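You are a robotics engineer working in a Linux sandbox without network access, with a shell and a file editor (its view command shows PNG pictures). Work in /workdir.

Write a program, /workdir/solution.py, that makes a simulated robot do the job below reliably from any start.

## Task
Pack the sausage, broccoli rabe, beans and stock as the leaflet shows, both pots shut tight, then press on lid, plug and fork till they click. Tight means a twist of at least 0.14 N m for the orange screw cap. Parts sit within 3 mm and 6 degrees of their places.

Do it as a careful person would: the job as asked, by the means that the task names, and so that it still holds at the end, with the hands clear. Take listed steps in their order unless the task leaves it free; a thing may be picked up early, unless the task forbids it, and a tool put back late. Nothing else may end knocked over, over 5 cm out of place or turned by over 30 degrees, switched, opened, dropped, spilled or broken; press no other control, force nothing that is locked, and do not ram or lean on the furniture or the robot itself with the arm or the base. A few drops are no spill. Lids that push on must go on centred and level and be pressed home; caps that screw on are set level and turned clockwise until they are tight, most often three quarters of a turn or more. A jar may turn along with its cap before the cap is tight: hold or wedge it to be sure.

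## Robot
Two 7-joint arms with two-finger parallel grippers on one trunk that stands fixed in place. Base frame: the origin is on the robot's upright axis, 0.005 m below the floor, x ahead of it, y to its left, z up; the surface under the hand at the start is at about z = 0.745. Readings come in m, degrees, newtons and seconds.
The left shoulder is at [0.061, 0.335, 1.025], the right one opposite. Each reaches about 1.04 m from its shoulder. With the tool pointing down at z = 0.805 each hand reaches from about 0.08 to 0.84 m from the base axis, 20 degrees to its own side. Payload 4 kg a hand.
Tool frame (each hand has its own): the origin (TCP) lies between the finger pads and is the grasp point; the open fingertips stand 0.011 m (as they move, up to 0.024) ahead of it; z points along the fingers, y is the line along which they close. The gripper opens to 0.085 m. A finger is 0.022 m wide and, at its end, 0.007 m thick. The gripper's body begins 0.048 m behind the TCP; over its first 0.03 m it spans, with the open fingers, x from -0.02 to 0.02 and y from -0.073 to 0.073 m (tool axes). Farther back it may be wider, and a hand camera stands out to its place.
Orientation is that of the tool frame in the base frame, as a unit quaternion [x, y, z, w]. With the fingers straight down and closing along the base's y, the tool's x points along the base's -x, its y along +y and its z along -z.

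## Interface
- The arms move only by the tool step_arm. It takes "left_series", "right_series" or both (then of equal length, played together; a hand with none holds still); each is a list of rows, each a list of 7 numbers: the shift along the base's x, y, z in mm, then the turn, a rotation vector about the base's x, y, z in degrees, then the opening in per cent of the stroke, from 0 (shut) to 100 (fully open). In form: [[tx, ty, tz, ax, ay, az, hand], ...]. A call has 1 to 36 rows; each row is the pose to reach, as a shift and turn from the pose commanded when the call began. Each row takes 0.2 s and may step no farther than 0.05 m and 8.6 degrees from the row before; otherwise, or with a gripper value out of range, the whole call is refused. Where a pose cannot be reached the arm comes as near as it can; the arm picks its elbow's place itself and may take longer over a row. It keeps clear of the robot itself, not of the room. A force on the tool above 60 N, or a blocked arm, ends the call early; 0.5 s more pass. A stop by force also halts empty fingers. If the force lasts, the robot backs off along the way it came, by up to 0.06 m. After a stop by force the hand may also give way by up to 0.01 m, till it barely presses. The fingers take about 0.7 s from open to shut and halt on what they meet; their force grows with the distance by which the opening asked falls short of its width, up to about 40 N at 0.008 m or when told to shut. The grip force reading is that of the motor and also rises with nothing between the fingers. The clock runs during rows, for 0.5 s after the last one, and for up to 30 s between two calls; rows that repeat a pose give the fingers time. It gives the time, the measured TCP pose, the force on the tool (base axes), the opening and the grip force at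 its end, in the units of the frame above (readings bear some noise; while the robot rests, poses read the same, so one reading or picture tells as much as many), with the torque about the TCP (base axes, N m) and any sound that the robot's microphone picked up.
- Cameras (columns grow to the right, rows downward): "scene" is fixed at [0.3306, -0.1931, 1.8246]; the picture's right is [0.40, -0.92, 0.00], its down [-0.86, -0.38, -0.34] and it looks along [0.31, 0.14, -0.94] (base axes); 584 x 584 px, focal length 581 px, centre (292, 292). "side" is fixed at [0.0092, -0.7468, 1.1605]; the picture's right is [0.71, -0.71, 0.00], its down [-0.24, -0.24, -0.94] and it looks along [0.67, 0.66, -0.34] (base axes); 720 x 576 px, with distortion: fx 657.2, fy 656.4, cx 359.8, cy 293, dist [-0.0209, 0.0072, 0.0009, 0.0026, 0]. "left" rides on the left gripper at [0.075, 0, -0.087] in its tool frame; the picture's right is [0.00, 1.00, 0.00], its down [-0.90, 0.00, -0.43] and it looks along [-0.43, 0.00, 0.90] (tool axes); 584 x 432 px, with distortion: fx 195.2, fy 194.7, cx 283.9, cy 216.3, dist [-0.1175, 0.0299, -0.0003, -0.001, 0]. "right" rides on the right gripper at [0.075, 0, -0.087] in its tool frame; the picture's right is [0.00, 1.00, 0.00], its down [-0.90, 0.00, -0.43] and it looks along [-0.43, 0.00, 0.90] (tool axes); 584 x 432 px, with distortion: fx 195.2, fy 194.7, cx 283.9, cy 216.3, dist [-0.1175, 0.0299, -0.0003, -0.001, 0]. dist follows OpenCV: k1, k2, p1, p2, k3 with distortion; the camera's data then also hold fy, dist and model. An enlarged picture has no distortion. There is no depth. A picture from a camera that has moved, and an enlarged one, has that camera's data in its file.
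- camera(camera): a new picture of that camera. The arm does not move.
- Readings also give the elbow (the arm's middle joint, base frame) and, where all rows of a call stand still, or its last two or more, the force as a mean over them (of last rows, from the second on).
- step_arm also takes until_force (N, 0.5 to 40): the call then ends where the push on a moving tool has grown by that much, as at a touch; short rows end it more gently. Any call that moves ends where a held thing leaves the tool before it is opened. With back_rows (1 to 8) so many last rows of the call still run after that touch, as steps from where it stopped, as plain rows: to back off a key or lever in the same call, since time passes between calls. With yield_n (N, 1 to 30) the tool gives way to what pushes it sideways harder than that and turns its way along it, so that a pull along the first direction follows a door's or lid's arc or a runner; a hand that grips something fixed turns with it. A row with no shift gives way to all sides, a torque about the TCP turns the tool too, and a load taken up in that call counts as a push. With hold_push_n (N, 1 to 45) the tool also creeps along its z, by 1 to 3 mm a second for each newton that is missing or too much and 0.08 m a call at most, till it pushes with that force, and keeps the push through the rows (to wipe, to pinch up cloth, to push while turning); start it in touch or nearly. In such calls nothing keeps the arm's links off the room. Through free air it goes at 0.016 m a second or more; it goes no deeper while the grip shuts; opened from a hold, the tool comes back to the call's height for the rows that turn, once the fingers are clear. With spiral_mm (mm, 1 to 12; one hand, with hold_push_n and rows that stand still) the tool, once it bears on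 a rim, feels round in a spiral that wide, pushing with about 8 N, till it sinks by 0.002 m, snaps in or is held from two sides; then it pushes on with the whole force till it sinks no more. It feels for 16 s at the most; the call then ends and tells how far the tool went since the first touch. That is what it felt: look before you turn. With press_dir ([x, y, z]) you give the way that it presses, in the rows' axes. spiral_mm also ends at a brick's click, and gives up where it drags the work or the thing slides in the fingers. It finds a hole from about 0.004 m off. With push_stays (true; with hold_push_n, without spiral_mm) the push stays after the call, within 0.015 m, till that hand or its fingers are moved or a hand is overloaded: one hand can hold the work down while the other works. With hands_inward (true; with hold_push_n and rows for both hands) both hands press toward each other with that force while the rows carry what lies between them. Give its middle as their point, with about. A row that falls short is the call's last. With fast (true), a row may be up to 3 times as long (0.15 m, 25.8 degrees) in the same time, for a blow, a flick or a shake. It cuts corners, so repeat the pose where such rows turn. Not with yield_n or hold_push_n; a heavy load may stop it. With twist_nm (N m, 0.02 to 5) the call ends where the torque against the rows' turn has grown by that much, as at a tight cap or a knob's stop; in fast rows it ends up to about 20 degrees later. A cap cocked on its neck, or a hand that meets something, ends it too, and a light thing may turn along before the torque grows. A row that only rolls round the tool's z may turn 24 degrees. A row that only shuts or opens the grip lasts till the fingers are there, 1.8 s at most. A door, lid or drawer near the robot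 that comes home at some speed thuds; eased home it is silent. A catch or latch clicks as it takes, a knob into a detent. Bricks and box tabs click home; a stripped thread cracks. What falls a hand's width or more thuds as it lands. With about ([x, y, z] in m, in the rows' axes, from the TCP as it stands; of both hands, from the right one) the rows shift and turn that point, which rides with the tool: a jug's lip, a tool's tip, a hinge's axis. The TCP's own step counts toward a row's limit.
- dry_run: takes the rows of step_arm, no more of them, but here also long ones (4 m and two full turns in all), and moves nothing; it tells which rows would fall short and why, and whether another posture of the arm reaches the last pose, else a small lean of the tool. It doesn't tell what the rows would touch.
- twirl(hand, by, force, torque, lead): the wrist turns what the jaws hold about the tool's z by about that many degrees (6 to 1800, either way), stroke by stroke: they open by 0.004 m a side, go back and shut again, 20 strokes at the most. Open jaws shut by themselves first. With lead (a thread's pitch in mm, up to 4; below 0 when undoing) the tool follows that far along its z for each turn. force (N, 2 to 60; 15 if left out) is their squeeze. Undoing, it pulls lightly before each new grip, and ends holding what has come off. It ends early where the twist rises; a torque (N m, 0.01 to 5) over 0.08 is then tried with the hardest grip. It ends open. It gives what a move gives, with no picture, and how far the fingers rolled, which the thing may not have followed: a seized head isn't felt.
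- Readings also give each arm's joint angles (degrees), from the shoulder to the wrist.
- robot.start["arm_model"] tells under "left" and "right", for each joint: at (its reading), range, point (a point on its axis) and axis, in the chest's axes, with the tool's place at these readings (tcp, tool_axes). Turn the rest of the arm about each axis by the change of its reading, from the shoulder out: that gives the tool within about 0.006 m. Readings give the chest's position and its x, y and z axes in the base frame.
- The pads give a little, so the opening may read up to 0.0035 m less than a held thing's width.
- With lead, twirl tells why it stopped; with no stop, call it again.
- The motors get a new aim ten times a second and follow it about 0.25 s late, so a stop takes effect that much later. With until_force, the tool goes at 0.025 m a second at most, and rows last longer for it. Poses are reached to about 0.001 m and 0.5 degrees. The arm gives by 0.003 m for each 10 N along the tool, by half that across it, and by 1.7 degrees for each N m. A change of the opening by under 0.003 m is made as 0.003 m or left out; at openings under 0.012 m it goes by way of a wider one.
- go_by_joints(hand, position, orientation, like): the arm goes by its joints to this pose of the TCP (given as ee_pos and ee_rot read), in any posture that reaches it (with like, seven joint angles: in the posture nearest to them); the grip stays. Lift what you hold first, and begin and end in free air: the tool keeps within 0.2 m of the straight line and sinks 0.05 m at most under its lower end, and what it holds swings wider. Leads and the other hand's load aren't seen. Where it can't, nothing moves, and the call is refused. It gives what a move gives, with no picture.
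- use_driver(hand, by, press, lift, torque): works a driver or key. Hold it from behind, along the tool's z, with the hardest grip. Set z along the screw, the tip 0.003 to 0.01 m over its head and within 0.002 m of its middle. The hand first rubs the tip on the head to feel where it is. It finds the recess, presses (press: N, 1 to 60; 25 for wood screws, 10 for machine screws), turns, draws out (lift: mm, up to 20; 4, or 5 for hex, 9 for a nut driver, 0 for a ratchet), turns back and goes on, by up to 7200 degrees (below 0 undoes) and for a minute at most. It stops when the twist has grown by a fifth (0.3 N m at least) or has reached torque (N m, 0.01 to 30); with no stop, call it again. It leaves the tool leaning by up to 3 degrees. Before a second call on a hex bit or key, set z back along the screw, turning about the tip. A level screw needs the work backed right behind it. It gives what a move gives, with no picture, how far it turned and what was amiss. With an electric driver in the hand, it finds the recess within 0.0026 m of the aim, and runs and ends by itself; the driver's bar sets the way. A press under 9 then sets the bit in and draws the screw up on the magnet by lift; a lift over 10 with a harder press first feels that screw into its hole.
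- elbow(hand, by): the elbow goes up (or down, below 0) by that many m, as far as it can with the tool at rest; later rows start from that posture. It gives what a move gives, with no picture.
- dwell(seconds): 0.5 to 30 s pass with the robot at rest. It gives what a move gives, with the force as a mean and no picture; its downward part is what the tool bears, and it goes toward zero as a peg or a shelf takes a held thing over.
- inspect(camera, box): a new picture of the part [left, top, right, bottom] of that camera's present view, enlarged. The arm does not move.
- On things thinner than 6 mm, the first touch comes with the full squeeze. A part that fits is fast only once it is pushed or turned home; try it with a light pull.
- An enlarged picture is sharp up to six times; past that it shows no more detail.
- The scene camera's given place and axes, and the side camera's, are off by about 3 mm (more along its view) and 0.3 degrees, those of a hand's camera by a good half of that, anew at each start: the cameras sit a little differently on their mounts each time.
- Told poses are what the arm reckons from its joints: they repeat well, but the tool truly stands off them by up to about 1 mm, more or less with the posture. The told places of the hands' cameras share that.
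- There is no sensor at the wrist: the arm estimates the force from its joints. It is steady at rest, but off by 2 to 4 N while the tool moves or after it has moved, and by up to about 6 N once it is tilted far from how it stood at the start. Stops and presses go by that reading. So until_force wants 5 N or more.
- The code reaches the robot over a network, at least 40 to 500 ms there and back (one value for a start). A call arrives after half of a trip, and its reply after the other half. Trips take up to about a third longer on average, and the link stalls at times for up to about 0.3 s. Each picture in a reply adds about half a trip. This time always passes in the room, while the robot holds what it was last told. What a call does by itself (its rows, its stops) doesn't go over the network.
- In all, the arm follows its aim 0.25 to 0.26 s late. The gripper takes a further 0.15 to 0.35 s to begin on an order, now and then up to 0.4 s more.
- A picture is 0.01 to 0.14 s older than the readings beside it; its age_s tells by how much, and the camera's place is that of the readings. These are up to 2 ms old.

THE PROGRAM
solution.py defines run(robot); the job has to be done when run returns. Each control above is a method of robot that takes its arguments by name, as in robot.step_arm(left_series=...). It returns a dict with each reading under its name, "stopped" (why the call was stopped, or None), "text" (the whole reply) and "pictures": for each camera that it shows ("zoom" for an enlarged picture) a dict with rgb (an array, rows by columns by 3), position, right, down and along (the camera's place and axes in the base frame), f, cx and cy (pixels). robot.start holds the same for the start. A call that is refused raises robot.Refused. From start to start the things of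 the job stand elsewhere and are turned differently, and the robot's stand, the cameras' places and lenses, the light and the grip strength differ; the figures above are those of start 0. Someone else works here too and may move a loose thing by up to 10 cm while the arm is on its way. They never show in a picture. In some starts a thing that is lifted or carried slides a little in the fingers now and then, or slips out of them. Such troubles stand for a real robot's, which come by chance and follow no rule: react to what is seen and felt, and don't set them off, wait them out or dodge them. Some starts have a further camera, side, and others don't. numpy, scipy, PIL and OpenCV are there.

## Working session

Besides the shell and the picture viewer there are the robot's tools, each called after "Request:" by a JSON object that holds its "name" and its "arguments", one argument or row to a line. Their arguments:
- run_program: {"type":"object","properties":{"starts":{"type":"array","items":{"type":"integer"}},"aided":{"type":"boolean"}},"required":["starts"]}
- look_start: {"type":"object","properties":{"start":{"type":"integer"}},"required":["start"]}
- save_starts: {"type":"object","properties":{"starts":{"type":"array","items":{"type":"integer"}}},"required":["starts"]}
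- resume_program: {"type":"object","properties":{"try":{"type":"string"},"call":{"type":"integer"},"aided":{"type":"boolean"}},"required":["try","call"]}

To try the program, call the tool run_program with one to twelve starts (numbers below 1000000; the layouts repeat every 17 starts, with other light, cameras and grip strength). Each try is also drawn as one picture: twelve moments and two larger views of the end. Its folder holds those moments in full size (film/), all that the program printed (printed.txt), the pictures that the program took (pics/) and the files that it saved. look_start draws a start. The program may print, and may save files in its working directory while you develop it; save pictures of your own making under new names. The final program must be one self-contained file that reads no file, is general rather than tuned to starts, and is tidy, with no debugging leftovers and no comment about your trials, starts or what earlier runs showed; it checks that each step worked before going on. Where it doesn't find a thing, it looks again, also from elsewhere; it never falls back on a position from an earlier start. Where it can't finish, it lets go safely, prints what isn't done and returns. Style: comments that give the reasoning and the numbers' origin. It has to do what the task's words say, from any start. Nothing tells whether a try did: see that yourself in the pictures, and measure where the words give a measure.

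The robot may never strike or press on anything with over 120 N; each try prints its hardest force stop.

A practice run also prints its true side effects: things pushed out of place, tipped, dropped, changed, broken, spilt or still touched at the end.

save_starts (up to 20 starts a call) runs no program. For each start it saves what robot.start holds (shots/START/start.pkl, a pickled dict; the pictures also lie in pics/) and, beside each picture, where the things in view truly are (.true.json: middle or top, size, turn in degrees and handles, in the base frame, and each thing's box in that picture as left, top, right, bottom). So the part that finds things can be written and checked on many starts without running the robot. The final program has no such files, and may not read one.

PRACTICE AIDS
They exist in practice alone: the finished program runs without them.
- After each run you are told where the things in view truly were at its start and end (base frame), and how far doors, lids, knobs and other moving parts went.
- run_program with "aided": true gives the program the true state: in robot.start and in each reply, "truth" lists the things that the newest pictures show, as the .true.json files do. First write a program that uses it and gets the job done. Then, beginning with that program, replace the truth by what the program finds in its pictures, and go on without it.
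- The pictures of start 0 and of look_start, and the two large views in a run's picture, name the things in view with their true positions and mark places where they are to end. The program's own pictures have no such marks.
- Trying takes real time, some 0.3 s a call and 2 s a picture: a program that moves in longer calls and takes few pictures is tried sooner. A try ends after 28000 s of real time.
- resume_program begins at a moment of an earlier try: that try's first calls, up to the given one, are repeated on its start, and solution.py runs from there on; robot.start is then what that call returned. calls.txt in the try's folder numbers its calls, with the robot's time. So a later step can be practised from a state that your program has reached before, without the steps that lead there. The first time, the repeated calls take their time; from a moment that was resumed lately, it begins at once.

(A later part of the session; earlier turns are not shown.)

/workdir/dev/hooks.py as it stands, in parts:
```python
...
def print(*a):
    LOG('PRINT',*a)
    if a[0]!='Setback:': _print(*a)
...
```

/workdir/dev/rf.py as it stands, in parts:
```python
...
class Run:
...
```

```bash
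cd /workdir && sed -n 371,740p src/70_job.py
```

```text
        arm = self.load[0]
        self.hover(leave)
        arm.lower(shift(z=-1) @ leave @ inv(self.in_hand), 10)
        self.let_go()

    def hand_over(self, plan):
        """Passes the load to the other hand, which looks at it first."""
        (giver, thing), taker, grip = self.load, plan.then.arm, plan.then.grip
        part = thing.kind.upright
        self.go(giver, plan.leave @ inv(self.in_hand))
        taker.jaws(grip.hold.free + 8)
        self.travel(taker, plan.then.take @ grip.pose @ shift(z=-HOVER))
        view = self.eyes[taker].look(apply(plan.then.take, part.points), 8)
        pose, support = fit([view], part, plan.then.take, (3, 3, 3, 3, 3, 3), 8)
        taker.line((pose if support > 0.4 else plan.then.take) @ grip.pose, step=5, until_force=8.0)
        held = giver.holds() and taker.grip(grip.hold)
        free = giver if held else taker
        free.jaws(max(free.opening, free.gap + 8))
        free.line(free.aim @ shift(z=-HOVER))
        if held:
            thing.kind, thing.pose = part, levelled(thing.pose)
            self.load, self.in_hand = (taker, thing), inv(grip.pose)
        self.park([free])
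        if not held:
            raise Setback(f"the other hand missed the {part.name}")

    def line_up(self, stance, place):
        """Measures box and load from above the place; gives the pose in which to leave it."""
        (arm, thing), bench = self.load, self.bench
        for _ in range(3):
            self.hover(bench.box.pose @ place.pose @ stance)
            self.measure_load()
            before = arm.aim
            if not self.measure_box(arm):
                arm.rise(110)
                if not (self.find_box(self.eyes[arm].look()) or self.find_box(self.scene.look())):
                    break
            goal = bench.box.pose @ place.pose
            way = bench.stance(arm, thing.kind, Grip(arm.hold, inv(self.in_hand)), goal,
                               bench.others(thing), True, 0)
            stance = inv(goal) @ way[1] if way else stance
            change = between(before, goal @ stance @ inv(self.in_hand))
            if before is arm.aim and norm(change[:2]) < 25 and norm(change[3:]) < 12:
                return goal @ stance
        raise Setback("the box is not where it was seen")

    def seat(self, leave, place):
        """Lowers the load into its place. Where it lands on an edge instead, it is lifted a
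        little and tried again close by: the seats leave only about 1 mm of play."""
        arm, thing = self.load
        clicks, soft = arm.clicks, thing.kind in FOOD
        tries = np.vstack([np.zeros((2, 3)), rings((1.1, 0), count=6), rings((2.2, 0), count=6)])
        for aside in tries[:3 if soft else None]:
            tool = shift(*aside) @ leave @ inv(self.in_hand)
            arm.line(arm.within_reach(shift(z=arm.aim[2, 3] - tool[2, 3]) @ tool), rest=0)
            arm.lower(shift(z=0.5 if soft else -3) @ tool, 5 if soft else 14)
            if place.push and arm.clicks == clicks:
                arm.push(place.push)
            if not arm.holds():
                break
            # A divider that is two thirds down its slots drops the rest, however it has slid.
            if arm.clicks > clicks or arm.pose[2, 3] - tool[2, 3] < (
                    15 if thing.kind is DIVIDER else place.proud):
                arm.line(shift(z=max(arm.pose[2, 3] - arm.aim[2, 3], 0)) @ arm.aim, rest=0)
                return
            arm.rise(4)
            if not aside.any():
                self.measure_load()
        raise Setback(f"the {thing.kind.name} does not go into its place")

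    def fingertips_on(self, thing, gap=0, sweep=0, sink=3):
        """An arm and its poses, through a clockwise turn of up to the sweep, that have its
        fingertips on top of a thing. It leans as little as its reach allows."""
        along = HOLDS[FORK][0].shifts[0] if thing.kind is FORK else 0
        top = shift(*apply(thing.pose, [along, 0, thing.kind.height]))
        others, ways = self.bench.others(thing), []
        for arm, pitch in itertools.product(self.arms, (0, -10, -20, -30, -40)):
            poses = np.array([top @ turn(z=arm.polar(top)[0] + twist) @ turn(y=pitch) @ DOWN
                              @ shift(PAD_HALF if pitch else 0, 0, -tip_ahead(gap))
                              for twist in range(140, -141, -7)])
            free = [ok and self.bench.room(shift(z=-sink) @ pose, gap, others) > 0.5
                    for ok, pose in zip(arm.reaches(poses, 20), poses)]
            for first in np.flatnonzero(free):
                run = poses[first:first + [*free[first:first + sweep // 7 + 1], 0].index(0)]
                swing = arm.twist(run[len(run) // 2]) - (0 if sweep else arm.twist(arm.aim))
                if len(run) > sweep // 25:
                    ways.append((abs(pitch) - len(run) + abs(swing) / 60
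                                 + 5 * (apart(arm.aim, top) > 100), arm, run))
        if not ways:
            raise Setback(f"the fingertips can't get on top of the {thing.kind.name}")
        return min(ways, key=lambda way: way[0])[1:]

    def touch(self, arm, pose):
        """Brings the fingertips down on a top; gives how much higher it is than the pose."""
        if arm.lower(shift(z=-12) @ pose, 17):
            raise Setback("the fingertips found nothing to press on")
        return arm.pose[2, 3] - pose[2, 3]

    def press_home(self, arm, pose, thing):
        """Presses on top of a part with the shut fingers, harder each time, till it clicks.
        Push fits take up to 45 N, more than a part can be pushed by its sides."""
        arm.jaws(0)
        self.go(arm, shift(z=12) @ pose)
        clicks = arm.clicks
        for force in (32, 44, 54, 58):
            self.touch(arm, pose)
            arm.press(force)
            arm.rise(3)
            if arm.clicks > clicks:
                break
        proud = self.touch(arm, pose)
        arm.rise(HOVER)
        arm.jaws(60)
        if arm.clicks == clicks and thing.kind is FORK and not thing.corrections:
            thing.kind = INVERTED[FORK]     # it looks the same so, but its clips don't take it
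        if arm.clicks == clicks and (proud > 1.2 or thing.kind.upright):
            thing.odd = True
            raise Setback(f"the {thing.kind.name} has not clicked")

    def tighten(self, arm, poses):
        """Screws the cap down with the fingertips on its top: beside it there is no room to go
        round. Their push also holds the pot on the box's floor, by 0.006 N m for each newton,
        so 42 N let the cap be tightened to well over 0.14 N m before the pot turns along.
        The thread is 450 degrees long; a light push does for most of it."""
        arm.jaws(ON_CAP)
        stroke = 7 * (len(poses) - 1)
        self.go(arm, shift(z=11) @ poses[0])
        turned, proud = CAP_START, 3.0
        while turned < 900:
            firm = turned > 440
            proud += self.touch(arm, shift(z=proud) @ poses[0])
            # Over 33 mm from its aim, the arm takes itself for blocked.
            push = between(arm.aim, arm.loaded(42 if firm else 12))[:3]
            pushed = [shift(*push * min(1, 33 / norm(push))) @ shift(z=proud) @ pose for pose in poses]
            arm.line(pushed[0], step=8)
            guard = dict(twist_nm=TIGHT) if firm else {}
            tight = not arm.follow(pushed[1:], **guard) and "torque grew" in arm.reading["text"]
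            arm.line(shift(z=proud + 6 + poses[0][2, 3] - arm.pose[2, 3]) @ arm.pose, step=10, rest=0)
            turned += stroke
            if tight or turned > 440 + 1.9 * stroke:
                break
            back = [pose for pose in poses[::-1] if arm.twist(pose) > arm.twist(arm.aim)]
            arm.line(shift(z=proud + 6) @ (back or poses)[0], rest=0)
            arm.follow([shift(z=proud + 6) @ pose for pose in back])
        arm.rise(HOVER)
        arm.jaws(60)

    def fill(self, thing, plan, place):
        """Puts one part in its place and looks how it sits."""
        bench, arms, goal = self.bench, [plan.arm], self.bench.box.pose @ place.pose
        plan = self.pick(thing, plan, lambda: bench.plan_hand_over(self.arms, thing, goal)
                         if thing.kind.upright else bench.plan(arms, thing, goal, True, 0))
        if not plan:
            return
        if plan.then:
            self.hand_over(plan)
            plan = plan.then
        leave = self.line_up(inv(goal) @ plan.leave, place)
        arm, clicks = plan.arm, plan.arm.clicks
        self.seat(leave, place)
        if thing.kind is CAP:       # start the thread while the jaws keep the cap level
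            arm.follow([shift(z=-2) @ arm.aim @ self.in_hand @ turn(z=-angle) @ inv(self.in_hand)
                        for angle in np.linspace(0, CAP_START, 8)])
        self.let_go()
        thing.clicked = place.push > 0 and arm.clicks > clicks
        self.check(arm, thing, place)

    def put_aside(self, thing, plan):
        """Brings a part to a free spot, and stands it up if the plan says so."""
        arms, goal, kind = [plan.arm], plan.goal, thing.kind
        if plan := self.pick(thing, plan, lambda: self.bench.plan(arms, thing, goal, False, 0)):
            self.set_down(plan.leave)
            thing.kind, thing.pose = (kind.upright, goal @ kind.rest) if tilt(goal) > 45 else (
                kind, goal)

    def drag(self, thing, way=None):
        """Draws a part along with the fingertips on its top; with no way given, into the open.
        They hold better than its ground does, so 2.5 N will do; more would take the box along."""
        arm, (tool,) = self.fingertips_on(thing, sink=-2)
        way = self.bench.way_out(self.arms, thing, arm, tool) if way is None else way
        thing.odd = True
        if way is None:
            raise Setback(f"no grip gets the {thing.kind.name} to its place")
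        self.go(arm, arm.within_reach(shift(z=HOVER) @ tool))
        arm.jaws(0)
        soft = (thing.kind.upright or thing.kind) in FOOD
        arm.lower(shift(z=0 if soft else -10) @ tool, 14)
        arm.line(arm.loaded(2.5))
        start = arm.pose
        arm.line(shift(*way) @ arm.aim, step=5, until_force=15.0)
        thing.pose = shift(*between(start, arm.pose)[:2]) @ thing.pose
        arm.rise(HOVER)

    def fasten(self, thing, place):
        """Screws or presses home a part that sits in its place, and ticks the place off."""
        if thing.kind is CAP or place.push and not thing.clicked:
            thing.pose = levelled(thing.pose)
            thing.pose[2, 3] = (self.bench.box.pose @ place.pose)[2, 3]     # touch tells the rest
            arm, poses = self.fingertips_on(thing, *(ON_CAP, 150) * (thing.kind is CAP))
            if apart(arm.aim, poses[0]) > 100:      # a hand that was away looks first
                self.go(arm, arm.within_reach(shift(z=HOVER) @ poses[len(poses) // 2]))
                return self.check(arm, thing, place)
            if thing.kind is CAP:
                self.tighten(arm, poses)
            else:
                self.press_home(arm, poses[0], thing)
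        self.bench.things.remove(thing)
        self.bench.packed.append(place)

    def slide_box(self, goal):
        """Slides the box along the table by a wall, or by the handle once it is shut."""
        bench = self.bench
        on_box = bench.box_sign()[1]
        plan = bench.plan_slide(self.arms, goal)
        if not plan:
            raise Setback("the box can't be slid")
        arm, hold, grip = plan.arm, plan.grip.hold, on_box @ plan.grip.pose
        arm.jaws(hold.free + 8)
        self.go(arm, shift(z=HOVER) @ bench.box.pose @ grip)
        if not self.measure_box(arm):
            raise Setback("the box is not where it was seen")
        tool = bench.box.pose @ grip
        self.go(arm, shift(z=HOVER) @ tool)
        if not arm.lower(tool, 0):
            raise Setback("something is in the way of the fingers at the box")
        arm.jaws(hold.squeeze)
        way = between(bench.box.pose, goal)
        arm.follow([moved(bench.box.pose, way * share) @ grip
                    for share in np.linspace(0, 1, 20)], until_force=15.0)
        bench.move_box(levelled(arm.pose @ inv(grip)))
        arm.jaws(hold.free)
        arm.rise(HOVER)
        if not self.measure_box(arm):
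            raise Setback("the box is not where it was slid to")

    # ---- the whole

    def recover(self):
        """After a setback: a load goes back to where it was taken, and the hands go up."""
        if self.load:
            arm, thing = self.load
            arm.rise(max(self.bench.top + 12 - (arm.aim @ self.in_hand)[2, 3], 0))
            try:
                self.measure_load()
            except Setback:
                if not arm.holds():     # it has fallen, most likely not far
                    self.load = None
                    self.bench.things.remove(thing)
                    arm.jaws(STROKE)
                    self.peek(thing.kind, *arm.aim[:2, 3], 130)
            if self.load:
                self.set_down(self.bench.refuge(arm, thing, Grip(arm.hold, inv(self.in_hand))))
        for arm in self.arms:
            if (short := self.bench.top + 40 - arm.aim[2, 3]) > 0:
                arm.jaws(max(arm.opening, arm.gap + 4) if arm.opening < arm.gap - 1 else arm.opening)
                arm.rise(short)

    def persist(self, action, tries):
        """Repeats an action till it reports that it is done, with a fresh look after a setback."""
        failed = False
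        while True:
            try:
                if failed:
                    self.recover()
                    if self.bench.overview:
                        self.bench.upset = True
                        self.survey()
                failed = False
                if action():
                    return
            except (Setback, self.robot.Refused) as trouble:
                print("Setback:", trouble)
                failed, tries = True, tries - 1
            tries -= 0.2        # a round that gets nowhere must not go on for ever either
            if tries <= 0:
                raise Setback("too many setbacks")

    def prepare(self):
        """Finds the box, calibrates all cameras on it, and finds the rest."""
        bench = self.bench
        bench.things = self.spot(self.overlook(), BOX, 1)
        if not bench.things:
            self.sweep(BOX)
        for arm in sorted(self.arms, key=lambda arm: arm.polar(bench.box.pose)[1]):
            self.calibrate(arm)
        self.park(self.arms)
        seen, support = hunt(self.enlarge(BOX, bench.box.pose), BOX, bench.box.pose, FLAT)
        if support > SURE:
            self.scene.error = shift(*between(seen, bench.box.pose)[:3]) @ self.scene.error
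        self.survey()
        return True

    def advance(self, step):
        """One move toward filling the places of a step; true once all are filled. Taking a part
        out of the box again is delicate, so after some tries it stays, and is reported."""
        bench = self.bench
        places = [place for place in step if place not in bench.packed]
        if not places:
            return True
        for kind in dict.fromkeys(place.kind for place in places):
            if len(bench.all(kind)) < bench.wanted(kind):
                self.search(kind)
            for thing in bench.all(kind):
                if thing.odd:
                    self.examine(thing)
        for place in places:
            for thing in filter(bench.in_box, bench.all(place.kind)):
                misfit = 0 if thing.clicked else bench.misfit(thing, place)
                if misfit < NEAR_ENOUGH + 0.1 * min(thing.corrections, 3) ** 2:
                    self.flaws[place] = misfit > 1
                    self.fasten(thing, place)
                    return False
                if thing.kind is BUNDLE and misfit < 3 and tilt(thing.pose) < 3:
                    thing.corrections += 1      # there is no room to take it again
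                    self.drag(thing, between(thing.pose, bench.box.pose @ place.pose)[:2])
                    return False
        thing, plan, place = bench.choose(self.arms, places)
        thing.corrections += bench.in_box(thing)
        if (not plan or step is STEPS[1]) and (goal := bench.handier(self.arms)) is not None:
            bench.box.home = bench.box.pose if bench.box.home is None else bench.box.home
            self.slide_box(goal)
        elif not plan and not thing.examined:
            self.examine(thing)
        elif not plan:
            self.drag(thing)
        elif place:
            self.fill(thing, plan, place)
        elif any(apart(arm.aim, arm.home) > 20 for arm in self.arms):
            self.survey()           # a free spot is chosen from a fresh picture only
        else:
            self.put_aside(thing, plan)
        return False

    def put_box_back(self):
        box = self.bench.box
        if box.home is not None:
            off = between(box.home, box.pose)
            excess = max(norm(off[:2]) / STRAY, abs(off[5]) / 26)
            if excess > 1:
                self.slide_box(moved(box.home, off * 0.8 / excess))
                return False
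        self.park(self.arms)
        return True

    def run(self):
        try:
            self.persist(self.prepare, 3)
            for step in STEPS:
                self.persist(lambda: self.advance(step), 5 + 3 * len(step))
            self.persist(self.put_box_back, 3)
        except Setback:
            with contextlib.suppress(Setback, self.robot.Refused):
                self.recover()
                self.park(self.arms)
            left = [place.kind.name for place in PLACES if place not in self.bench.packed]
            print("Not done:", ", ".join(left) or "sliding the box back")
        for place in filter(self.flaws.get, PLACES):
            print(f"Not done: a {place.kind.name} sits a little off its place")


def run(robot):
    Job(robot).run()
```

```bash
cd /workdir/dev && OMP_NUM_THREADS=1 python sum.py 030 | cut -c1-420; cat lg.sh; cat drops.py; cat hooks.py
```

```text
0 (L0) div/r3=0.2. sau/r7 [192 DROP 15] k E:sau(z12 e1 t0/135).. sau/r23 [318 DROP 15] k E:sau(z5 e2 t0/45). E:bro(z6 e1 t18/32) bro/r1 [430 OFF]=1.0 DRAG E:bro(z5 e2 t0/0) bro/r4 ? E:bro(z1 e3 t0/18) bro/r4 [500 DROP 13] k E:Bro(z5 e3 t180/180) Bro/r34 HAND (562 reach) (563 reach) [563 left arm falls short] > Bro/r33 CRASH 964, in facing return max((fit([view], kind, pose @ turn(z=kind.period* way / ways), doubt, sp
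1 (L1) div/l5=0.1. sau/l13 [186 DROP 10] k E:sau(z13 e2 t0/69). sau/r15 > [319 DROP 14] k E:sau(z0 e2 t0/0).. bro/r7 (470 left the) [479 DROP 9] k E:Bro(z1 e2 t180/180) bro/r7 [536 jaws missed bro] E:bro(z1 e3 t0/19) bro/r7=1.5 DRAG E:bro(z4 e0 t0/0) bro/r15 ? E:bro(z5 e2 t17/32) bro/r23 (690 left the) >. Bro/r41 HAND (795 reach) (814 reach) [824 other hand missed bro] > Bro/r32 CRASH 964, in facing return max((fit([
3 (L3) div/r1=0.1. sau/l5 ? [179 sau lost]+ E:sau(z25 e13 t15/0) sau/r6 (247 left the) [249 jaws missed sau] E:sau(z12 e1 t5/0) sau/r6 [296 DROP 5] k [328 sau lost] E:sau(z41 e28 t47/0) sau/l6 [397 jaws missed sau] [426 sau lost]+ [479 SKIP] bro/r1 [507 OFF]=1.5 DRAG E:bro(z4 e1 t0/0) bro/r1 ? E:bro(z3 e1 t5/20) bro/r7 > [581 DROP 11] k E:bro(z11 e0 t0/0) bro/r1 [623 OFF]=1.2 DRAG E:bro(z4 e1 t0/0) bro/r3 [674 DROP 1
5 (L5) div/l3=0.0... sau/r26 >. bro/l2 [448 OFF]=1.1 DRAG E:bro(z4 e2 t0/0). bro/r14=0.6 NOTDONE [601 JUDGE 16 bea sto gre ora box plu for]
6 (L6) div/l1=0.1. sau/l6 [169 DROP 11] k E:sau(z11 e1 t0/90).. sau/l15 [320 DROP 19] k E:sau(z4 e1 t0/90). bro/l0 [393 DROP 4] k E:bro(z0 e1 t0/0) bro/l0 [470 OFF]=1.2 DRAG E:bro(z4 e1 t0/0).. NOTDONE [572 JUDGE 16 bea sto gre ora box plu for]
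7 (L7) div/l2=0.0. sau/l7=0.6 sau/r9 [208 sau lost] E:sau(z12 e1 t0/0) sau/r11 [254 DROP 6] k E:sau(z12 e1 t0/0).. E:bro(z11 e1 t0/0) bro/r2 [386 DROP 10] k E:BRO(z-0 e1 t90/97) bro/r2 [451 OFF]=1.4 DRAG E:bro(z4 e1 t0/0) bro/r5 (523 left the)=0.2 BRO/r15 > bro/l3 [627 DROP 6] k E:bro(z-0 e1 t0/0). NOTDONE [691 JUDGE 16 bea sto gre ora box plu for]
9 (L9) div/l2=0.0. sau/l5 [173 DROP 11] k E:sau(z50 e1 t0/0). sau/r9=2.0.. bro/l0 [412 DROP 11] k E:BRO(z4 e1 t90/84) DRAG E:bro(z10 e1 t6/27) bro/l8 > bro/l0 [541 OFF]=1.6 bro/r1 [585 DROP 9] k E:Bro(z1 e1 t180/180). Bro/r19 HAND (668 reach) (669 reach) [669 left arm falls short] > Bro/r19 CRASH 964, in facing return max((fit([view], kind, pose @ turn(z=kind.period* way / ways), doubt, span) for way in range(ways)),
11 (L11) div/l2=0.1. sau/l6 [202 DROP 17] k E:sau(z12 e2 t13/141). sau/r14 [308 DROP 10] k E:sau(z38 e1 t38/38). sau/r26 > [440 DROP 15] k E:sau(z49 e1 t2/3). bro/l5 [548 DROP 5] k E:bro(z-0 e0 t0/0). bro/r10 [692 OFF]=1.1 DRAG E:bro(z4 e1 t0/0) bro/r9 >. NOTDONE [839 JUDGE 16 bea sto gre ora box plu for]
14 (L14) div/r3=0.1. sau/r9 [199 DROP 16] k E:sau(z5 e2 t3/83). sau/r11 [291 DROP 15] k E:sau(z27 e1 t37/39) sau/r15=1.1.. E:bro(z-0 e1 t0/0) bro/r2 [465 DROP 9] k E:bro(z11 e1 t0/0). bro/r2 [553 OFF]=1.1 DRAG E:bro(z4 e1 t0/0). NOTDONE [634 JUDGE 16 bea sto gre ora box plu for]
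16 (L16) div/l2=0.1.... E:bro(z12 e2 t0/0). bro/r7 (446 left the) [460 DROP 20] k E:Bro(z4 e1 t180/180) Bro/l32 ? DRAG E:Bro(z4 e2 t180/180) Bro/l31 HAND (597 reach) (598 reach) [598 right arm falls short] > E:Bro(z4 e1 t180/180) DRAG E:Bro(z4 e2 t180/180) Bro/l29 HAND (752 reach) (753 reach) [753 right arm falls short] > Bro/l30 CRASH 964, in facing return max((fit([view], kind, pose @ turn(z=kind.period* way / ways
#!/bin/bash
# lg.sh RUN [from [to [fit]]]
awk -v a=${2:-0} -v b=${3:-99999} '$1>=a && $1<=b || $1!~/^[0-9]+$/' /workdir/runs/$1/log.txt | grep -v "survey\|elbow \[\|let_go\|fill$\|seat$\|line_up\|choose cpu\|recover$\|fit plug.*99/" | { [ -n "$4" ] && cat || grep -v "^ *[0-9]* *fit "; } | sed 's/, / /g; s/ yaw -\?0 / /; s/-\?\b0\.0\b/0/g; s/  */ /g' | cut -c1-140
# ---- development: drop things on purpose, go on after a failed step
def _drops(P):
    rng=[];done=set();_tr=Job.travel;_pe=Job.persist
    def travel(s,arm,goal):
        if not rng: rng.append(np.random.default_rng(int(s.robot.start['left_ee_pos'][0]*1e5)+_SEED))
        if s.load and s.load[0] is arm and apart(arm.aim,goal)>60:
            k=s.load[1].kind;key=(k.name,len(s.bench.packed))
            if key not in done and not k.upright:
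                done.add(key)
                if rng[0].random()<P.get(k.name,0):
                    def follow(poses,**g):
                        del arm.follow
                        n=int(rng[0].integers(4,max(min(21,len(poses)-3),5)))
                        rows=[[*map(float,between(arm.aim,p)),float((arm.opening if i<n-1 else min(arm.hold.free+4,85))/STROKE*100)] for i,p in enumerate(poses[:n+2])]
                        arm.reading=s.robot.step_arm(**{arm.side+'_series':rows});arm.aim=poses[n+1];arm.follow([arm.aim]*3);arm.reading=dict(arm.reading,stopped='DROP %d'%n);return False
                    arm.follow=follow
        return _tr(s,arm,goal)
    def persist(s,action,tries):
        if s.bench.overview and _ONLY:
            i=next((i for i,st in enumerate(STEPS) if any(p not in s.bench.packed for p in st)),None)
            if i is not None and i>max(_ONLY): raise Setback('stop')
            if i is not None and i not in _ONLY: s.bench.packed+=STEPS[i];return
        try: _pe(s,action,min(tries,12))
        except Setback:
            if not s.bench.overview: raise
            step=next(st for st in STEPS if any(p not in s.bench.packed for p in st));LOG('PRINT SKIP');s.recover()
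            if step[0].kind in (BEANS,LID): raise
            s.bench.packed+=[p for p in step if p not in s.bench.packed]
    _lu=Job.line_up
    def line_up(s,stance,place):
        P=_lu(s,stance,place)
        if place.kind is BUNDLE and place not in done:
            done.add(place)
            if rng[0].random()<_OFF:
                LOG('PRINT OFF');P=shift(*apply(turn(z=heading(s.bench.box.pose[:3,1])+rng[0].choice([0,180])+rng[0].uniform(-30,30)),[4,0,0]))@P
        return P
    Job.line_up=line_up;Job.travel=travel;Job.persist=persist
_SEED=2;_ONLY=(0,1,2);_OFF=.35
_drops({'divider':0,'sausage':.4,'broccoli rabe':.6,'bean pot':.7,'stock pot':.7,'green lid':.7,'orange cap':.7,'box lid':.7,'plug':.7,'fork':.7})
# ---- development hooks
_NAMES={'supper box':BOX,'divider':DIVIDER,'browned sausage':SAUSAGE,'broccoli rabe bundle':BUNDLE,'white bean pot':BEANS,'chicken stock pot':STOCK,'green pot lid':POT_LID,'orange screw cap':CAP,'box lid':LID,'vent plug':PLUG,'travel fork':FORK}
_nm=lambda k:k.name.title() if k in INVERTED.values() else k.name.upper() if k.upright else k.name
_fits=open('fits.pkl','wb');_fit=fit;_look=Camera.look;_depth=[0]
def _terr(kind,pose):
    if kind.upright: kind,pose=kind.upright,pose@kind.rest
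    if kind is DIVIDED_BOX: kind=BOX
    T=[t for t in (_Spy.truth or []) if _NAMES.get(t['name']) is kind]
    if not T: return ''
    c=apply(pose,[0,0,T[0]['size'][2]*500]);t=min(T,key=lambda t:norm(np.array(t['centre'])*1000-c))
    return 'err %s yaw %.0f tilt %.0f/%d'%(np.round(c-np.array(t['centre'])*1000,1).tolist(),wrap(heading(pose[:3,0])-t['yaw']-90*(kind is DIVIDER),kind.period or 1e-3),tilt(pose),t['tilt'])
def _lk(self,*a):
    v=_look(self,*a);v.n=_Spy.me.n;return v
Camera.look=_lk
def fit(views,kind,pose,doubt,span=8):
    r=_fit(views,kind,pose,doubt,span)
    if not _depth[0]:
        v=views[-1];LOG('    fit',_nm(kind),'#%d'%v.n,len(views),'span',span,'sup',r[1],'d',between(pose,r[0]),_terr(kind,r[0]))
        _pk.dump(dict(n=v.n,kind=_nm(kind),guess=pose,doubt=doubt,span=span,pose=r[0],sup=r[1],vpose=v.pose,cast=v.camera.cast,covered=np.packbits(v.covered),screens=v.screens,tag=_Spy.me.tag),_fits);_fits.flush()
    return r
def _quiet(f):
    def g(*a,**k):
        _depth[0]+=1
        try: return f(*a,**k)
        finally: _depth[0]-=1
    return g
seek=_quiet(seek)
_lkn=likeness;_post=facing
def facing(*a): r=_post(*a);facing.s=r[1];return r
def likeness(v,k,P):
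    r=_lkn(v,k,P)
    if _depth[0]: LOG('    fit rate',_nm(k),'#%d'%v.n,'like',r,'sup',facing.s,'score',r*(.5+facing.s),_terr(k,P))
    return r
def _wrap(cls,name,before=None,after=None):
    f=getattr(cls,name)
    def g(self,*a,**k):
        if before: LOG(name,*before(self,*a))
        old=_Spy.me.tag
        if cls is Job: _Spy.me.tag=name
        try: r=f(self,*a,**k)
        finally: _Spy.me.tag=old
        if after: LOG(' ',name,'->',*after(self,r,*a))
        return r
    setattr(cls,name,g)
def _rel():
    T=_Spy.truth or [];B=[t for t in T if t['name']=='supper box']
    return [(t['name'][:5],np.round(apply(turn(z=-B[0]['yaw']),(np.array(t['centre'])-B[0]['centre'])*1000)+[0,0,28]).tolist(),t['yaw']) for t in T if 'stock' in t['name'] or 'orange' in t['name']] if B else []
for _n in 'drag peek fill hand_over survey calibrate line_up let_go set_down press_home recover slide_box sweep measure measure_load measure_box'.split(): _wrap(Job,_n,(lambda *a:[]) if not _n.startswith('measure') else None)
_wrap(Job,'survey',None,lambda s,r:[(t.kind.name,_terr(t.kind,t.pose)[4:]) for t in s.bench.things])
_wrap(Job,'pick',lambda s,t,p,m:['=====',_nm(t.kind),p.arm.side,'cost',p.cost,p.arm.polar(p.take@p.grip.pose),p.arm.polar(p.leave@p.grip.pose)],lambda s,p,t,*a:['gap',p.arm.gap,'F',p.arm.read('gripper_force'),'cost',p.cost,p.arm.polar(p.arm.aim),'drop',p.leave[2,3]-p.goal[2,3]] if p else ['REPLAN'])
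_wrap(Job,'examine',lambda s,t:[_nm(t.kind),t.pose[:3,3]],lambda s,r,t:[_nm(t.kind),'z',t.pose[2,3]-s.bench.level,_terr(t.kind,t.pose)])
_wrap(Job,'check',None,lambda s,r,arm,t,p:[s.bench.misfit(t,p),between(p.pose,inv(s.bench.box.pose)@t.pose)])
_wrap(Job,'seat',lambda s,l,p:_rel() if p.kind is CAP else [])
_wrap(Job,'touch',None,lambda s,r,*a:[r])
_wrap(Job,'tighten',lambda *a:_rel(),lambda s,r,arm,cap:(s.eyes[arm].look(),_rel())[1])
_wrap(Arm,'lower',None,lambda s,r,g,sl:[r,between(g,s.pose),'F',s.force,'gap',s.gap])
_wrap(Arm,'push',lambda s,f:[f,s.pose[2,3]],lambda s,r,f:[s.pose[2,3],s.force])
_wrap(Arm,'press',lambda s,f:[f,s.pose[2,3]])
_print=print
def print(*a):
    LOG('PRINT',*a)
    if a[0]!='Setback:': _print(*a)
_bn=open('bench.pkl','wb')
def _dump(b,arms,places):
    _pk.dump(dict(t=_Spy.t,level=b.level,things=[(_nm(t.kind),t.pose) for t in b.things],packed=[PLACES.index(p) for p in b.packed],aims=[a.aim for a in arms],n=b.overview.n,vpose=b.overview.pose,cast=b.overview.camera.cast,covered=np.packbits(b.overview.covered),screens=[]),_bn);_bn.flush();return ['cpu',_time.process_time()]
_wrap(Bench,'choose',_dump)
_jr=Job.run
def _judged(s):
    _jr(s);T=s.robot.camera(camera='scene').get('truth')
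    if not T: return
    B=[t for t in T if t['name']=='supper box'][0];by=B['yaw'];by+=np.clip(wrap(heading(s.bench.box.pose[:3,0])-by),-.5,.5);o=[]
    for t in T:
        k=_NAMES[t['name']]
        if k is BOX: continue
        r=apply(turn(z=-by),(np.array(t['centre'])-B['centre'])*1000)+[0,0,28-t['size'][2]*500];e=min([r-p.pose[:3,3] for p in PLACES if p.kind is k],key=norm);y=wrap(t['yaw']-B['yaw'],k.period or 1e-3)
        if norm(e)>2 or abs(y)>2 or t['tilt']>2 and k is not SAUSAGE: o.append('%s%s y%d t%d'%(k.name[:5],np.round(e,1).tolist(),y,t['tilt']) if norm(e)<30 else k.name[:3])
    LOG('PRINT JUDGE',len(T),*o)
Job.run=_judged
```

```bash
cd /workdir/dev && cat rf.py ed.py spy.py tr.py; ls /workdir; ls /workdir/runs 2>/dev/null | tail -20
```

```text
"""recorded views of the runs"""
import sys;sys.path.insert(0,'/workdir/dev')
from data import *
S=src();K={k.name:k for k in vars(S).values() if isinstance(k,S.Kind)};K['box']=S.BOX;K.update({k.name.upper():k for k in S.FALLEN.values()});K.update({k.name.title():k for k in S.INVERTED.values()})
np.set_printoptions(precision=1,suppress=True,linewidth=170)
def pk(fn):
    f=open(fn,'rb');F=[]
    try:
        while True:F.append(pickle.load(f))
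    except EOFError:return F
class Run:
    def __init__(s,d):
        s.d=d=d if '/' in d else '/workdir/runs/'+d;s.name=os.path.basename(d)
        files=sorted((f for f in glob.glob(d+'/pics/*.png') if not os.path.basename(f).startswith('000_')),key=lambda f:int(os.path.basename(f).split('_')[0]))
        s.L=load(d);s.E=dict((e['n'],(fn,e)) for fn,e in zip(files,[e for e in s.L if e['pics']]));s.F=pk(d+'/fits.pkl')
    def view(s,n,r=None):
        fn,e=s.E[n];p=dict(list(e['pics'].values())[0]);p['rgb']=cv2.imread(fn)[...,::-1].copy();c=newcam(S)
        r=r or next((r for r in s.F[::-1] if r['n']==n),None)
        v=S.View(c,p,r['vpose'] if r else S.camera_pose(p),[]);v.r=r;v.e=e;v.n=n;v.run=s.name
        if r: c.cast=r['cast'];v.covered=np.unpackbits(r['covered'])[:v.covered.size].reshape(v.covered.shape);v.screens=r['screens']
        return v
    def bench(s,t):
        import types
        r=[r for r in pk(s.d+'/bench.pkl') if r['t']<=t+1][-1];b=S.Bench();b.level=r['level'];b.things=[S.Thing(K[n],P) for n,P in r['things']];b.packed=[S.PLACES[i] for i in r['packed']];b.overview=s.view(r['n'],r)
        rb=types.SimpleNamespace(start=pickle.load(open('/workdir/shots/0/start.pkl','rb')));arms=[S.Arm(rb,x) for x in('left','right')]
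        for a,P in zip(arms,r['aims']):a.aim=P
        return b,arms
def truth(v,kind,pose):
    T=[t for t in v.e['truth'] or [] if NAMES.get(t['name']) and getattr(S,NAMES[t['name']]).name==kind.name]
    return min(T,key=lambda t:S.norm(np.array(t['centre'])*1000-pose[:3,3])) if T else None
def err(t,pose): return S.apply(pose,[0,0,t['size'][2]*500])-np.array(t['centre'])*1000
def views(name,tags,pat='0[12]*'):
    for d in sorted(glob.glob('/workdir/runs/'+pat)):
        if not os.path.exists(d+'/fits.pkl'): continue
        R=Run(d)
        for n in sorted({r['n'] for r in R.F if r['kind']==name and r['tag'] in tags}):
            if n in R.E:
                v=R.view(n,[r for r in R.F if r['n']==n and r['kind']==name][-1]);v.t=truth(v,K[name],v.r['pose'])
                if v.t and S.norm(err(v.t,v.r['pose']))<25: yield v
def mont(ims,w=3,h=300,fn='/tmp/s.png'):
    ims=[cv2.resize(np.uint8(i),(h*i.shape[1]//i.shape[0],h),interpolation=cv2.INTER_AREA) for i in ims];W=max(i.shape[1] for i in ims);ims=[np.pad(i,((0,0),(0,W-i.shape[1]),(0,0))) for i in ims]
    while len(ims)%w: ims.append(ims[0]*0)
    cv2.imwrite(fn,np.vstack([np.hstack(ims[i:i+w]) for i in range(0,len(ims),w)])[...,::-1])
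def sub(f,a,b):
    import glob
    f=glob.glob('/workdir/src/%s*'%f)[0] if f.isdigit() else f;s=open(f).read()
    assert s.count(a)==1,(f,s.count(a),a[:60]);open(f,'w').write(s.replace(a,b))
def fn(f,name,b,ind='    '):
    """replace a whole def"""
    import glob,re
    f=glob.glob('/workdir/src/%s*'%f)[0];s=open(f).read()
    m=list(re.finditer(r'^%sdef %s\(.*\n(?:(?:%s .*|)\n)*?(?=\n*(?:^ {0,%d}\S|\Z))'%(ind,name,ind,len(ind)),s,re.M));assert len(m)==1,(name,len(m))
    open(f,'w').write(s[:m[0].start()]+b.strip('\n')+'\n'*bool(b)+s[m[0].end()+(not b):])
# ---- development wrapper
import pickle as _pk, time as _time, traceback as _tb, builtins as _bi
_log=open('log.txt','w')
def LOG(*a): _bi.print('%5.0f'%_Spy.t,*[np.round(x,1).tolist() if isinstance(x,np.ndarray) else round(float(x),2) if isinstance(x,(float,np.floating)) else x for x in a],file=_log,flush=True)
class _Spy:
    t=0;truth=None;me=None
    def __init__(s,r): s.r=r;s.start=r.start;s.Refused=r.Refused;s.n=0;s.last=r.start;s.f=open('spy.pkl','wb');_Spy.me=s;s.tag=''
    def __getattr__(s,name):
        def call(**k):
            try: o=getattr(s.r,name)(**k)
            except s.r.Refused as e: LOG('REFUSED',name,str(e)[:200]);raise
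            s.n+=1
            if 'left_ee_pos' in o:
                s.last=o;_Spy.t=o['time_s']
                x=[l.split('; the commanded')[0] for l in o['text'].split('\n') if not l.startswith(('left_','right_','chest','time_s','stops so')) and 'joints allow' not in l and 'as much as was asked' not in l and l]
                if x: LOG('   #%d'%s.n,name,x)
            _pk.dump(dict(n=s.n,name=name,tag=s.tag,args=k,text=o['text'],truth=o.get('truth'),pics={c:{a:b for a,b in p.items() if a!='rgb'} for c,p in (o.get('pictures') or {}).items()},reading={a:b for a,b in s.last.items() if a.startswith(('left_','right_','time'))}),s.f);s.f.flush()
            if o.get('truth') and o.get('pictures'): _Spy.truth=o['truth']
            return o
        return call
_run=run
def run(robot):
    try: _run(_Spy(robot))
    except Exception: LOG('CRASH',_tb.format_exc())
    LOG('cpu',_time.process_time())
"""tr.py RUN t0 t1 names: true poses whenever they change, and the hand in drags"""
from rf import *
R=Run(sys.argv[1]);t0,t1=map(float,sys.argv[2:4]);last={}
for e in R.L:
    t=e['reading']['time_s']
    if not t0<=t<=t1: continue
    if e['tag'] in sys.argv[4:] and e['name']=='step_arm':
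        s='left' if 'left_series' in e['args'] else 'right';r=e['reading'];print('%4.0f   hand'%t,np.array(r[s+'_ee_pos'])*1000,np.array(r[s+'_wrist_force']),'gap %.1f'%(r[s+'_finger_gap']*1000),'F',r[s+'_gripper_force'],'stop' if 'stopped' in e['text'] else '')
    for x in e['truth'] or []:
        if any(a in x['name'] for a in sys.argv[4:]):
            c=np.r_[np.array(x['centre'])*1000,x['tilt']];L=last.setdefault(x['name'],[])
            if all(S.norm(c-o)>1.6 for o in L[-3:]): L.append(c);print('%4.0f #%d'%(t,e['n']),x['name'],c,x['yaw'])
build.sh
dev
pics
runs
shots
solution.py
src
start0
tmp
028_start7
028_start9
029_start0
029_start13
029_start14
029_start3
029_start4
029_start5
029_start6
029_start7
030_start0
030_start1
030_start11
030_start14
030_start16
030_start3
030_start5
030_start6
030_start7
030_start9
```

```bash
cd /workdir/dev && ./lg.sh 030_start0 520 570; echo; ./lg.sh 030_start1 770 830; cat > /tmp/a.py <<'E'
from rf import *
for run,t0,t1 in (('030_start0',548,566),('030_start1',780,826),('030_start16',585,600)):
    R=Run(run);print(run)
    for e in R.L:
        t=e['reading']['time_s']
        if t0<=t<=t1 and e['name'] in('step_arm','elbow'):
            s='left' if 'left_series' in e['args'] or e['args'].get('hand')=='left' else 'right';r=e['reading']
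            from scipy.spatial.transform import Rotation as Ro
            M=Ro.from_quat(r[s+'_ee_rot']).as_matrix()
            print('%4.0f'%t,e['name'][:5],s[0],np.array(r[s+'_ee_pos'])*1000,'z',M[:,2],'x',M[:,0],r[s+'_joint angles'])
E
PYTHONPATH=. OMP_NUM_THREADS=1 python /tmp/a.py
```

```text
 530 examine -> Broccoli Rabe z 5.4 err [0.8 1.3 2.0] tilt 180/180
 530 pick ===== Broccoli Rabe right cost 33.64 [20.9 674.1 784.0 0 0 39.3] [28.7 524.2 928.6 0 0 -28.7]
 545 lower -> True [-0.7 0.1 0 0 0 0] F [0.9 -0.4 0] gap 44.4
 547 lower -> True [-0.3 0.1 0.3 0 0 -0.1] F [0.7 -1.0 0] gap 44.4
 550 pick -> gap 37.5 F 6.1 cost 33.89 [20.9 674.0 783.6 0 0 39.4] drop 145.38
 550 hand_over
 562 #311 step_arm ['left hand out of reach approached as far as the arm can: row 3 (row 3: the arm would meet the other arm; short by 0.013
 563 #312 step_arm ['left hand out of reach approached as far as the arm can: row 1 (row 1: the arm would meet the other arm; short by 0.013
 563 PRINT Setback: the left arm falls short
 564 set_down
 File "solution.py" line 2323 in run
 try: _run(_Spy(robot))
 ~~~~^^^^^^^^^^^^^
 File "solution.py" line 2299 in run
 Job(robot).run()
 ~~~~~~~~~~~~~~^^
 File "solution.py" line 2394 in _judged
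 _jr(s);T=s.robot.camera(camera='scene').get('truth')
 ~~~^^^
 File "solution.py" line 2286 in run
 self.persist(lambda: self.advance(step) 5 + 3 * len(step))
 ~~~~~~~~~~~~^^^^^^^^^^^^^^^^^^^^^^^^^^^^^^^^^^^^^^^^^^^^^^^
 File "solution.py" line 2426 in persist
 try: _pe(s,action,min(tries,12))
 ~~~^^^^^^^^^^^^^^^^^^^^^^^^
 File "solution.py" line 2206 in persist
 if action():
 ~~~~~~^^
 File "solution.py" line 2286 in <lambda>
 self.persist(lambda: self.advance(step) 5 + 3 * len(step))
 ~~~~~~~~~~~~^^^^^^
 File "solution.py" line 2264 in advance
 self.fill(thing plan place)
 ~~~~~~~~~^^^^^^^^^^^^^^^^^^^^
 File "solution.py" line 2365 in g
 try: r=f(self,*a,**k)
 ~^^^^^^^^^^^^^
 plan = self.pick(thing plan lambda: bench.plan_hand_over(self.arms thing goal)
 if thing.kind.upright else bench.plan(arms thing goal True 0))
 File "solution.py" line 2365 in g
 try: r=f(self,*a,**k)
 ~^^^^^^^^^^^^^
 File "solution.py" line 1891 in pick
 first doubt = self.measure(arm thing)
 ~~~~~~~~~~~~^^^^^^^^^^^^
 File "solution.py" line 2365 in g
 try: r=f(self,*a,**k)
 ~^^^^^^^^^^^^^
 File "solution.py" line 1837 in measure
 pose support = fit([view] kind thing.pose doubt 4) if thing.examined else surest(
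 ~~~~~~^
 facing(view kind thing.pose doubt span) for span in (8 16))
 ^^^^^^^^^^^^^^^^^^^^^^^^^^^^^^^^^^^^^^^^^^^^^^^^^^^^^^^^^^^^^^^^
 File "solution.py" line 911 in surest
 for result in fits:
 ^^^^
 File "solution.py" line 1838 in <genexpr>
 facing(view kind thing.pose doubt span) for span in (8 16))
 ~~~~~~^^^^^^^^^^^^^^^^^^^^^^^^^^^^^^^^^^^^^
 File "solution.py" line 2354 in facing
 def facing(*a): r=_post(*a);facing.s=r[1];return r
 ~~~~~^^^^
 File "solution.py" line 964 in facing
 return max((fit([view] kind pose @ turn(z=kind.period * way / ways) doubt span)
 for way in range(ways)) key=clarity)
ValueError: max() iterable argument is empty


 771 lower -> True [-0.3 0 -0.3 0 -0.2 0] F [0.2 0.9 -0.4] gap 44.0
 773 lower -> True [-0.3 0.2 -0.2 0 -0.2 0] F [1.0 0.1 0.7] gap 44.0
 775 pick -> gap 37.2 F 6.8 cost 42.47 [19.8 770.9 766.4 16.4 -11.4 55.3] drop 146.29
 775 hand_over
 795 #427 step_arm ['left hand out of reach approached as far as the arm can: row 2 (row 2: the arm would meet the other arm; short by 0.004
 814 #442 step_arm ['left hand out of reach approached as far as the arm can: row 3 (row 3: the arm would meet the other arm; short by 0.005
 824 PRINT Setback: the other hand missed the broccoli rabe
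 825 set_down
 File "solution.py" line 2323 in run
 try: _run(_Spy(robot))
 ~~~~^^^^^^^^^^^^^
 File "solution.py" line 2299 in run
 Job(robot).run()
 ~~~~~~~~~~~~~~^^
 File "solution.py" line 2394 in _judged
 _jr(s);T=s.robot.camera(camera='scene').get('truth')
 ~~~^^^
 File "solution.py" line 2286 in run
 self.persist(lambda: self.advance(step) 5 + 3 * len(step))
 ~~~~~~~~~~~~^^^^^^^^^^^^^^^^^^^^^^^^^^^^^^^^^^^^^^^^^^^^^^^
 File "solution.py" line 2426 in persist
 try: _pe(s,action,min(tries,12))
 ~~~^^^^^^^^^^^^^^^^^^^^^^^^
 File "solution.py" line 2206 in persist
 if action():
 ~~~~~~^^
 File "solution.py" line 2286 in <lambda>
 self.persist(lambda: self.advance(step) 5 + 3 * len(step))
 ~~~~~~~~~~~~^^^^^^
 File "solution.py" line 2264 in advance
 self.fill(thing plan place)
 ~~~~~~~~~^^^^^^^^^^^^^^^^^^^^
 File "solution.py" line 2365 in g
 try: r=f(self,*a,**k)
 ~^^^^^^^^^^^^^
 plan = self.pick(thing plan lambda: bench.plan_hand_over(self.arms thing goal)
 if thing.kind.upright else bench.plan(arms thing goal True 0))
 File "solution.py" line 2365 in g
 try: r=f(self,*a,**k)
 ~^^^^^^^^^^^^^
 File "solution.py" line 1891 in pick
 first doubt = self.measure(arm thing)
 ~~~~~~~~~~~~^^^^^^^^^^^^
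 File "solution.py" line 2365 in g
 try: r=f(self,*a,**k)
 ~^^^^^^^^^^^^^
 File "solution.py" line 1837 in measure
 pose support = fit([view] kind thing.pose doubt 4) if thing.examined else surest(
 ~~~~~~^
 facing(view kind thing.pose doubt span) for span in (8 16))
 ^^^^^^^^^^^^^^^^^^^^^^^^^^^^^^^^^^^^^^^^^^^^^^^^^^^^^^^^^^^^^^^^
 File "solution.py" line 911 in surest
 for result in fits:
 ^^^^
 File "solution.py" line 1838 in <genexpr>
 facing(view kind thing.pose doubt span) for span in (8 16))
 ~~~~~~^^^^^^^^^^^^^^^^^^^^^^^^^^^^^^^^^^^^^
 File "solution.py" line 2354 in facing
 def facing(*a): r=_post(*a);facing.s=r[1];return r
 ~~~~~^^^^
 File "solution.py" line 964 in facing
 return max((fit([view] kind pose @ turn(z=kind.period * way / ways) doubt span)
 for way in range(ways)) key=clarity)
ValueError: max() iterable argument is empty
Traceback (most recent call last):
  File "/tmp/a.py", line 1, in <module>
    from rf import *
  File "/workdir/dev/rf.py", line 3, in <module>
    from data import *
  File "/workdir/dev/data.py", line 1, in <module>
    import pickle,glob,cv2,numpy as np,os,types
ModuleNotFoundError: No module named 'cv2'
```

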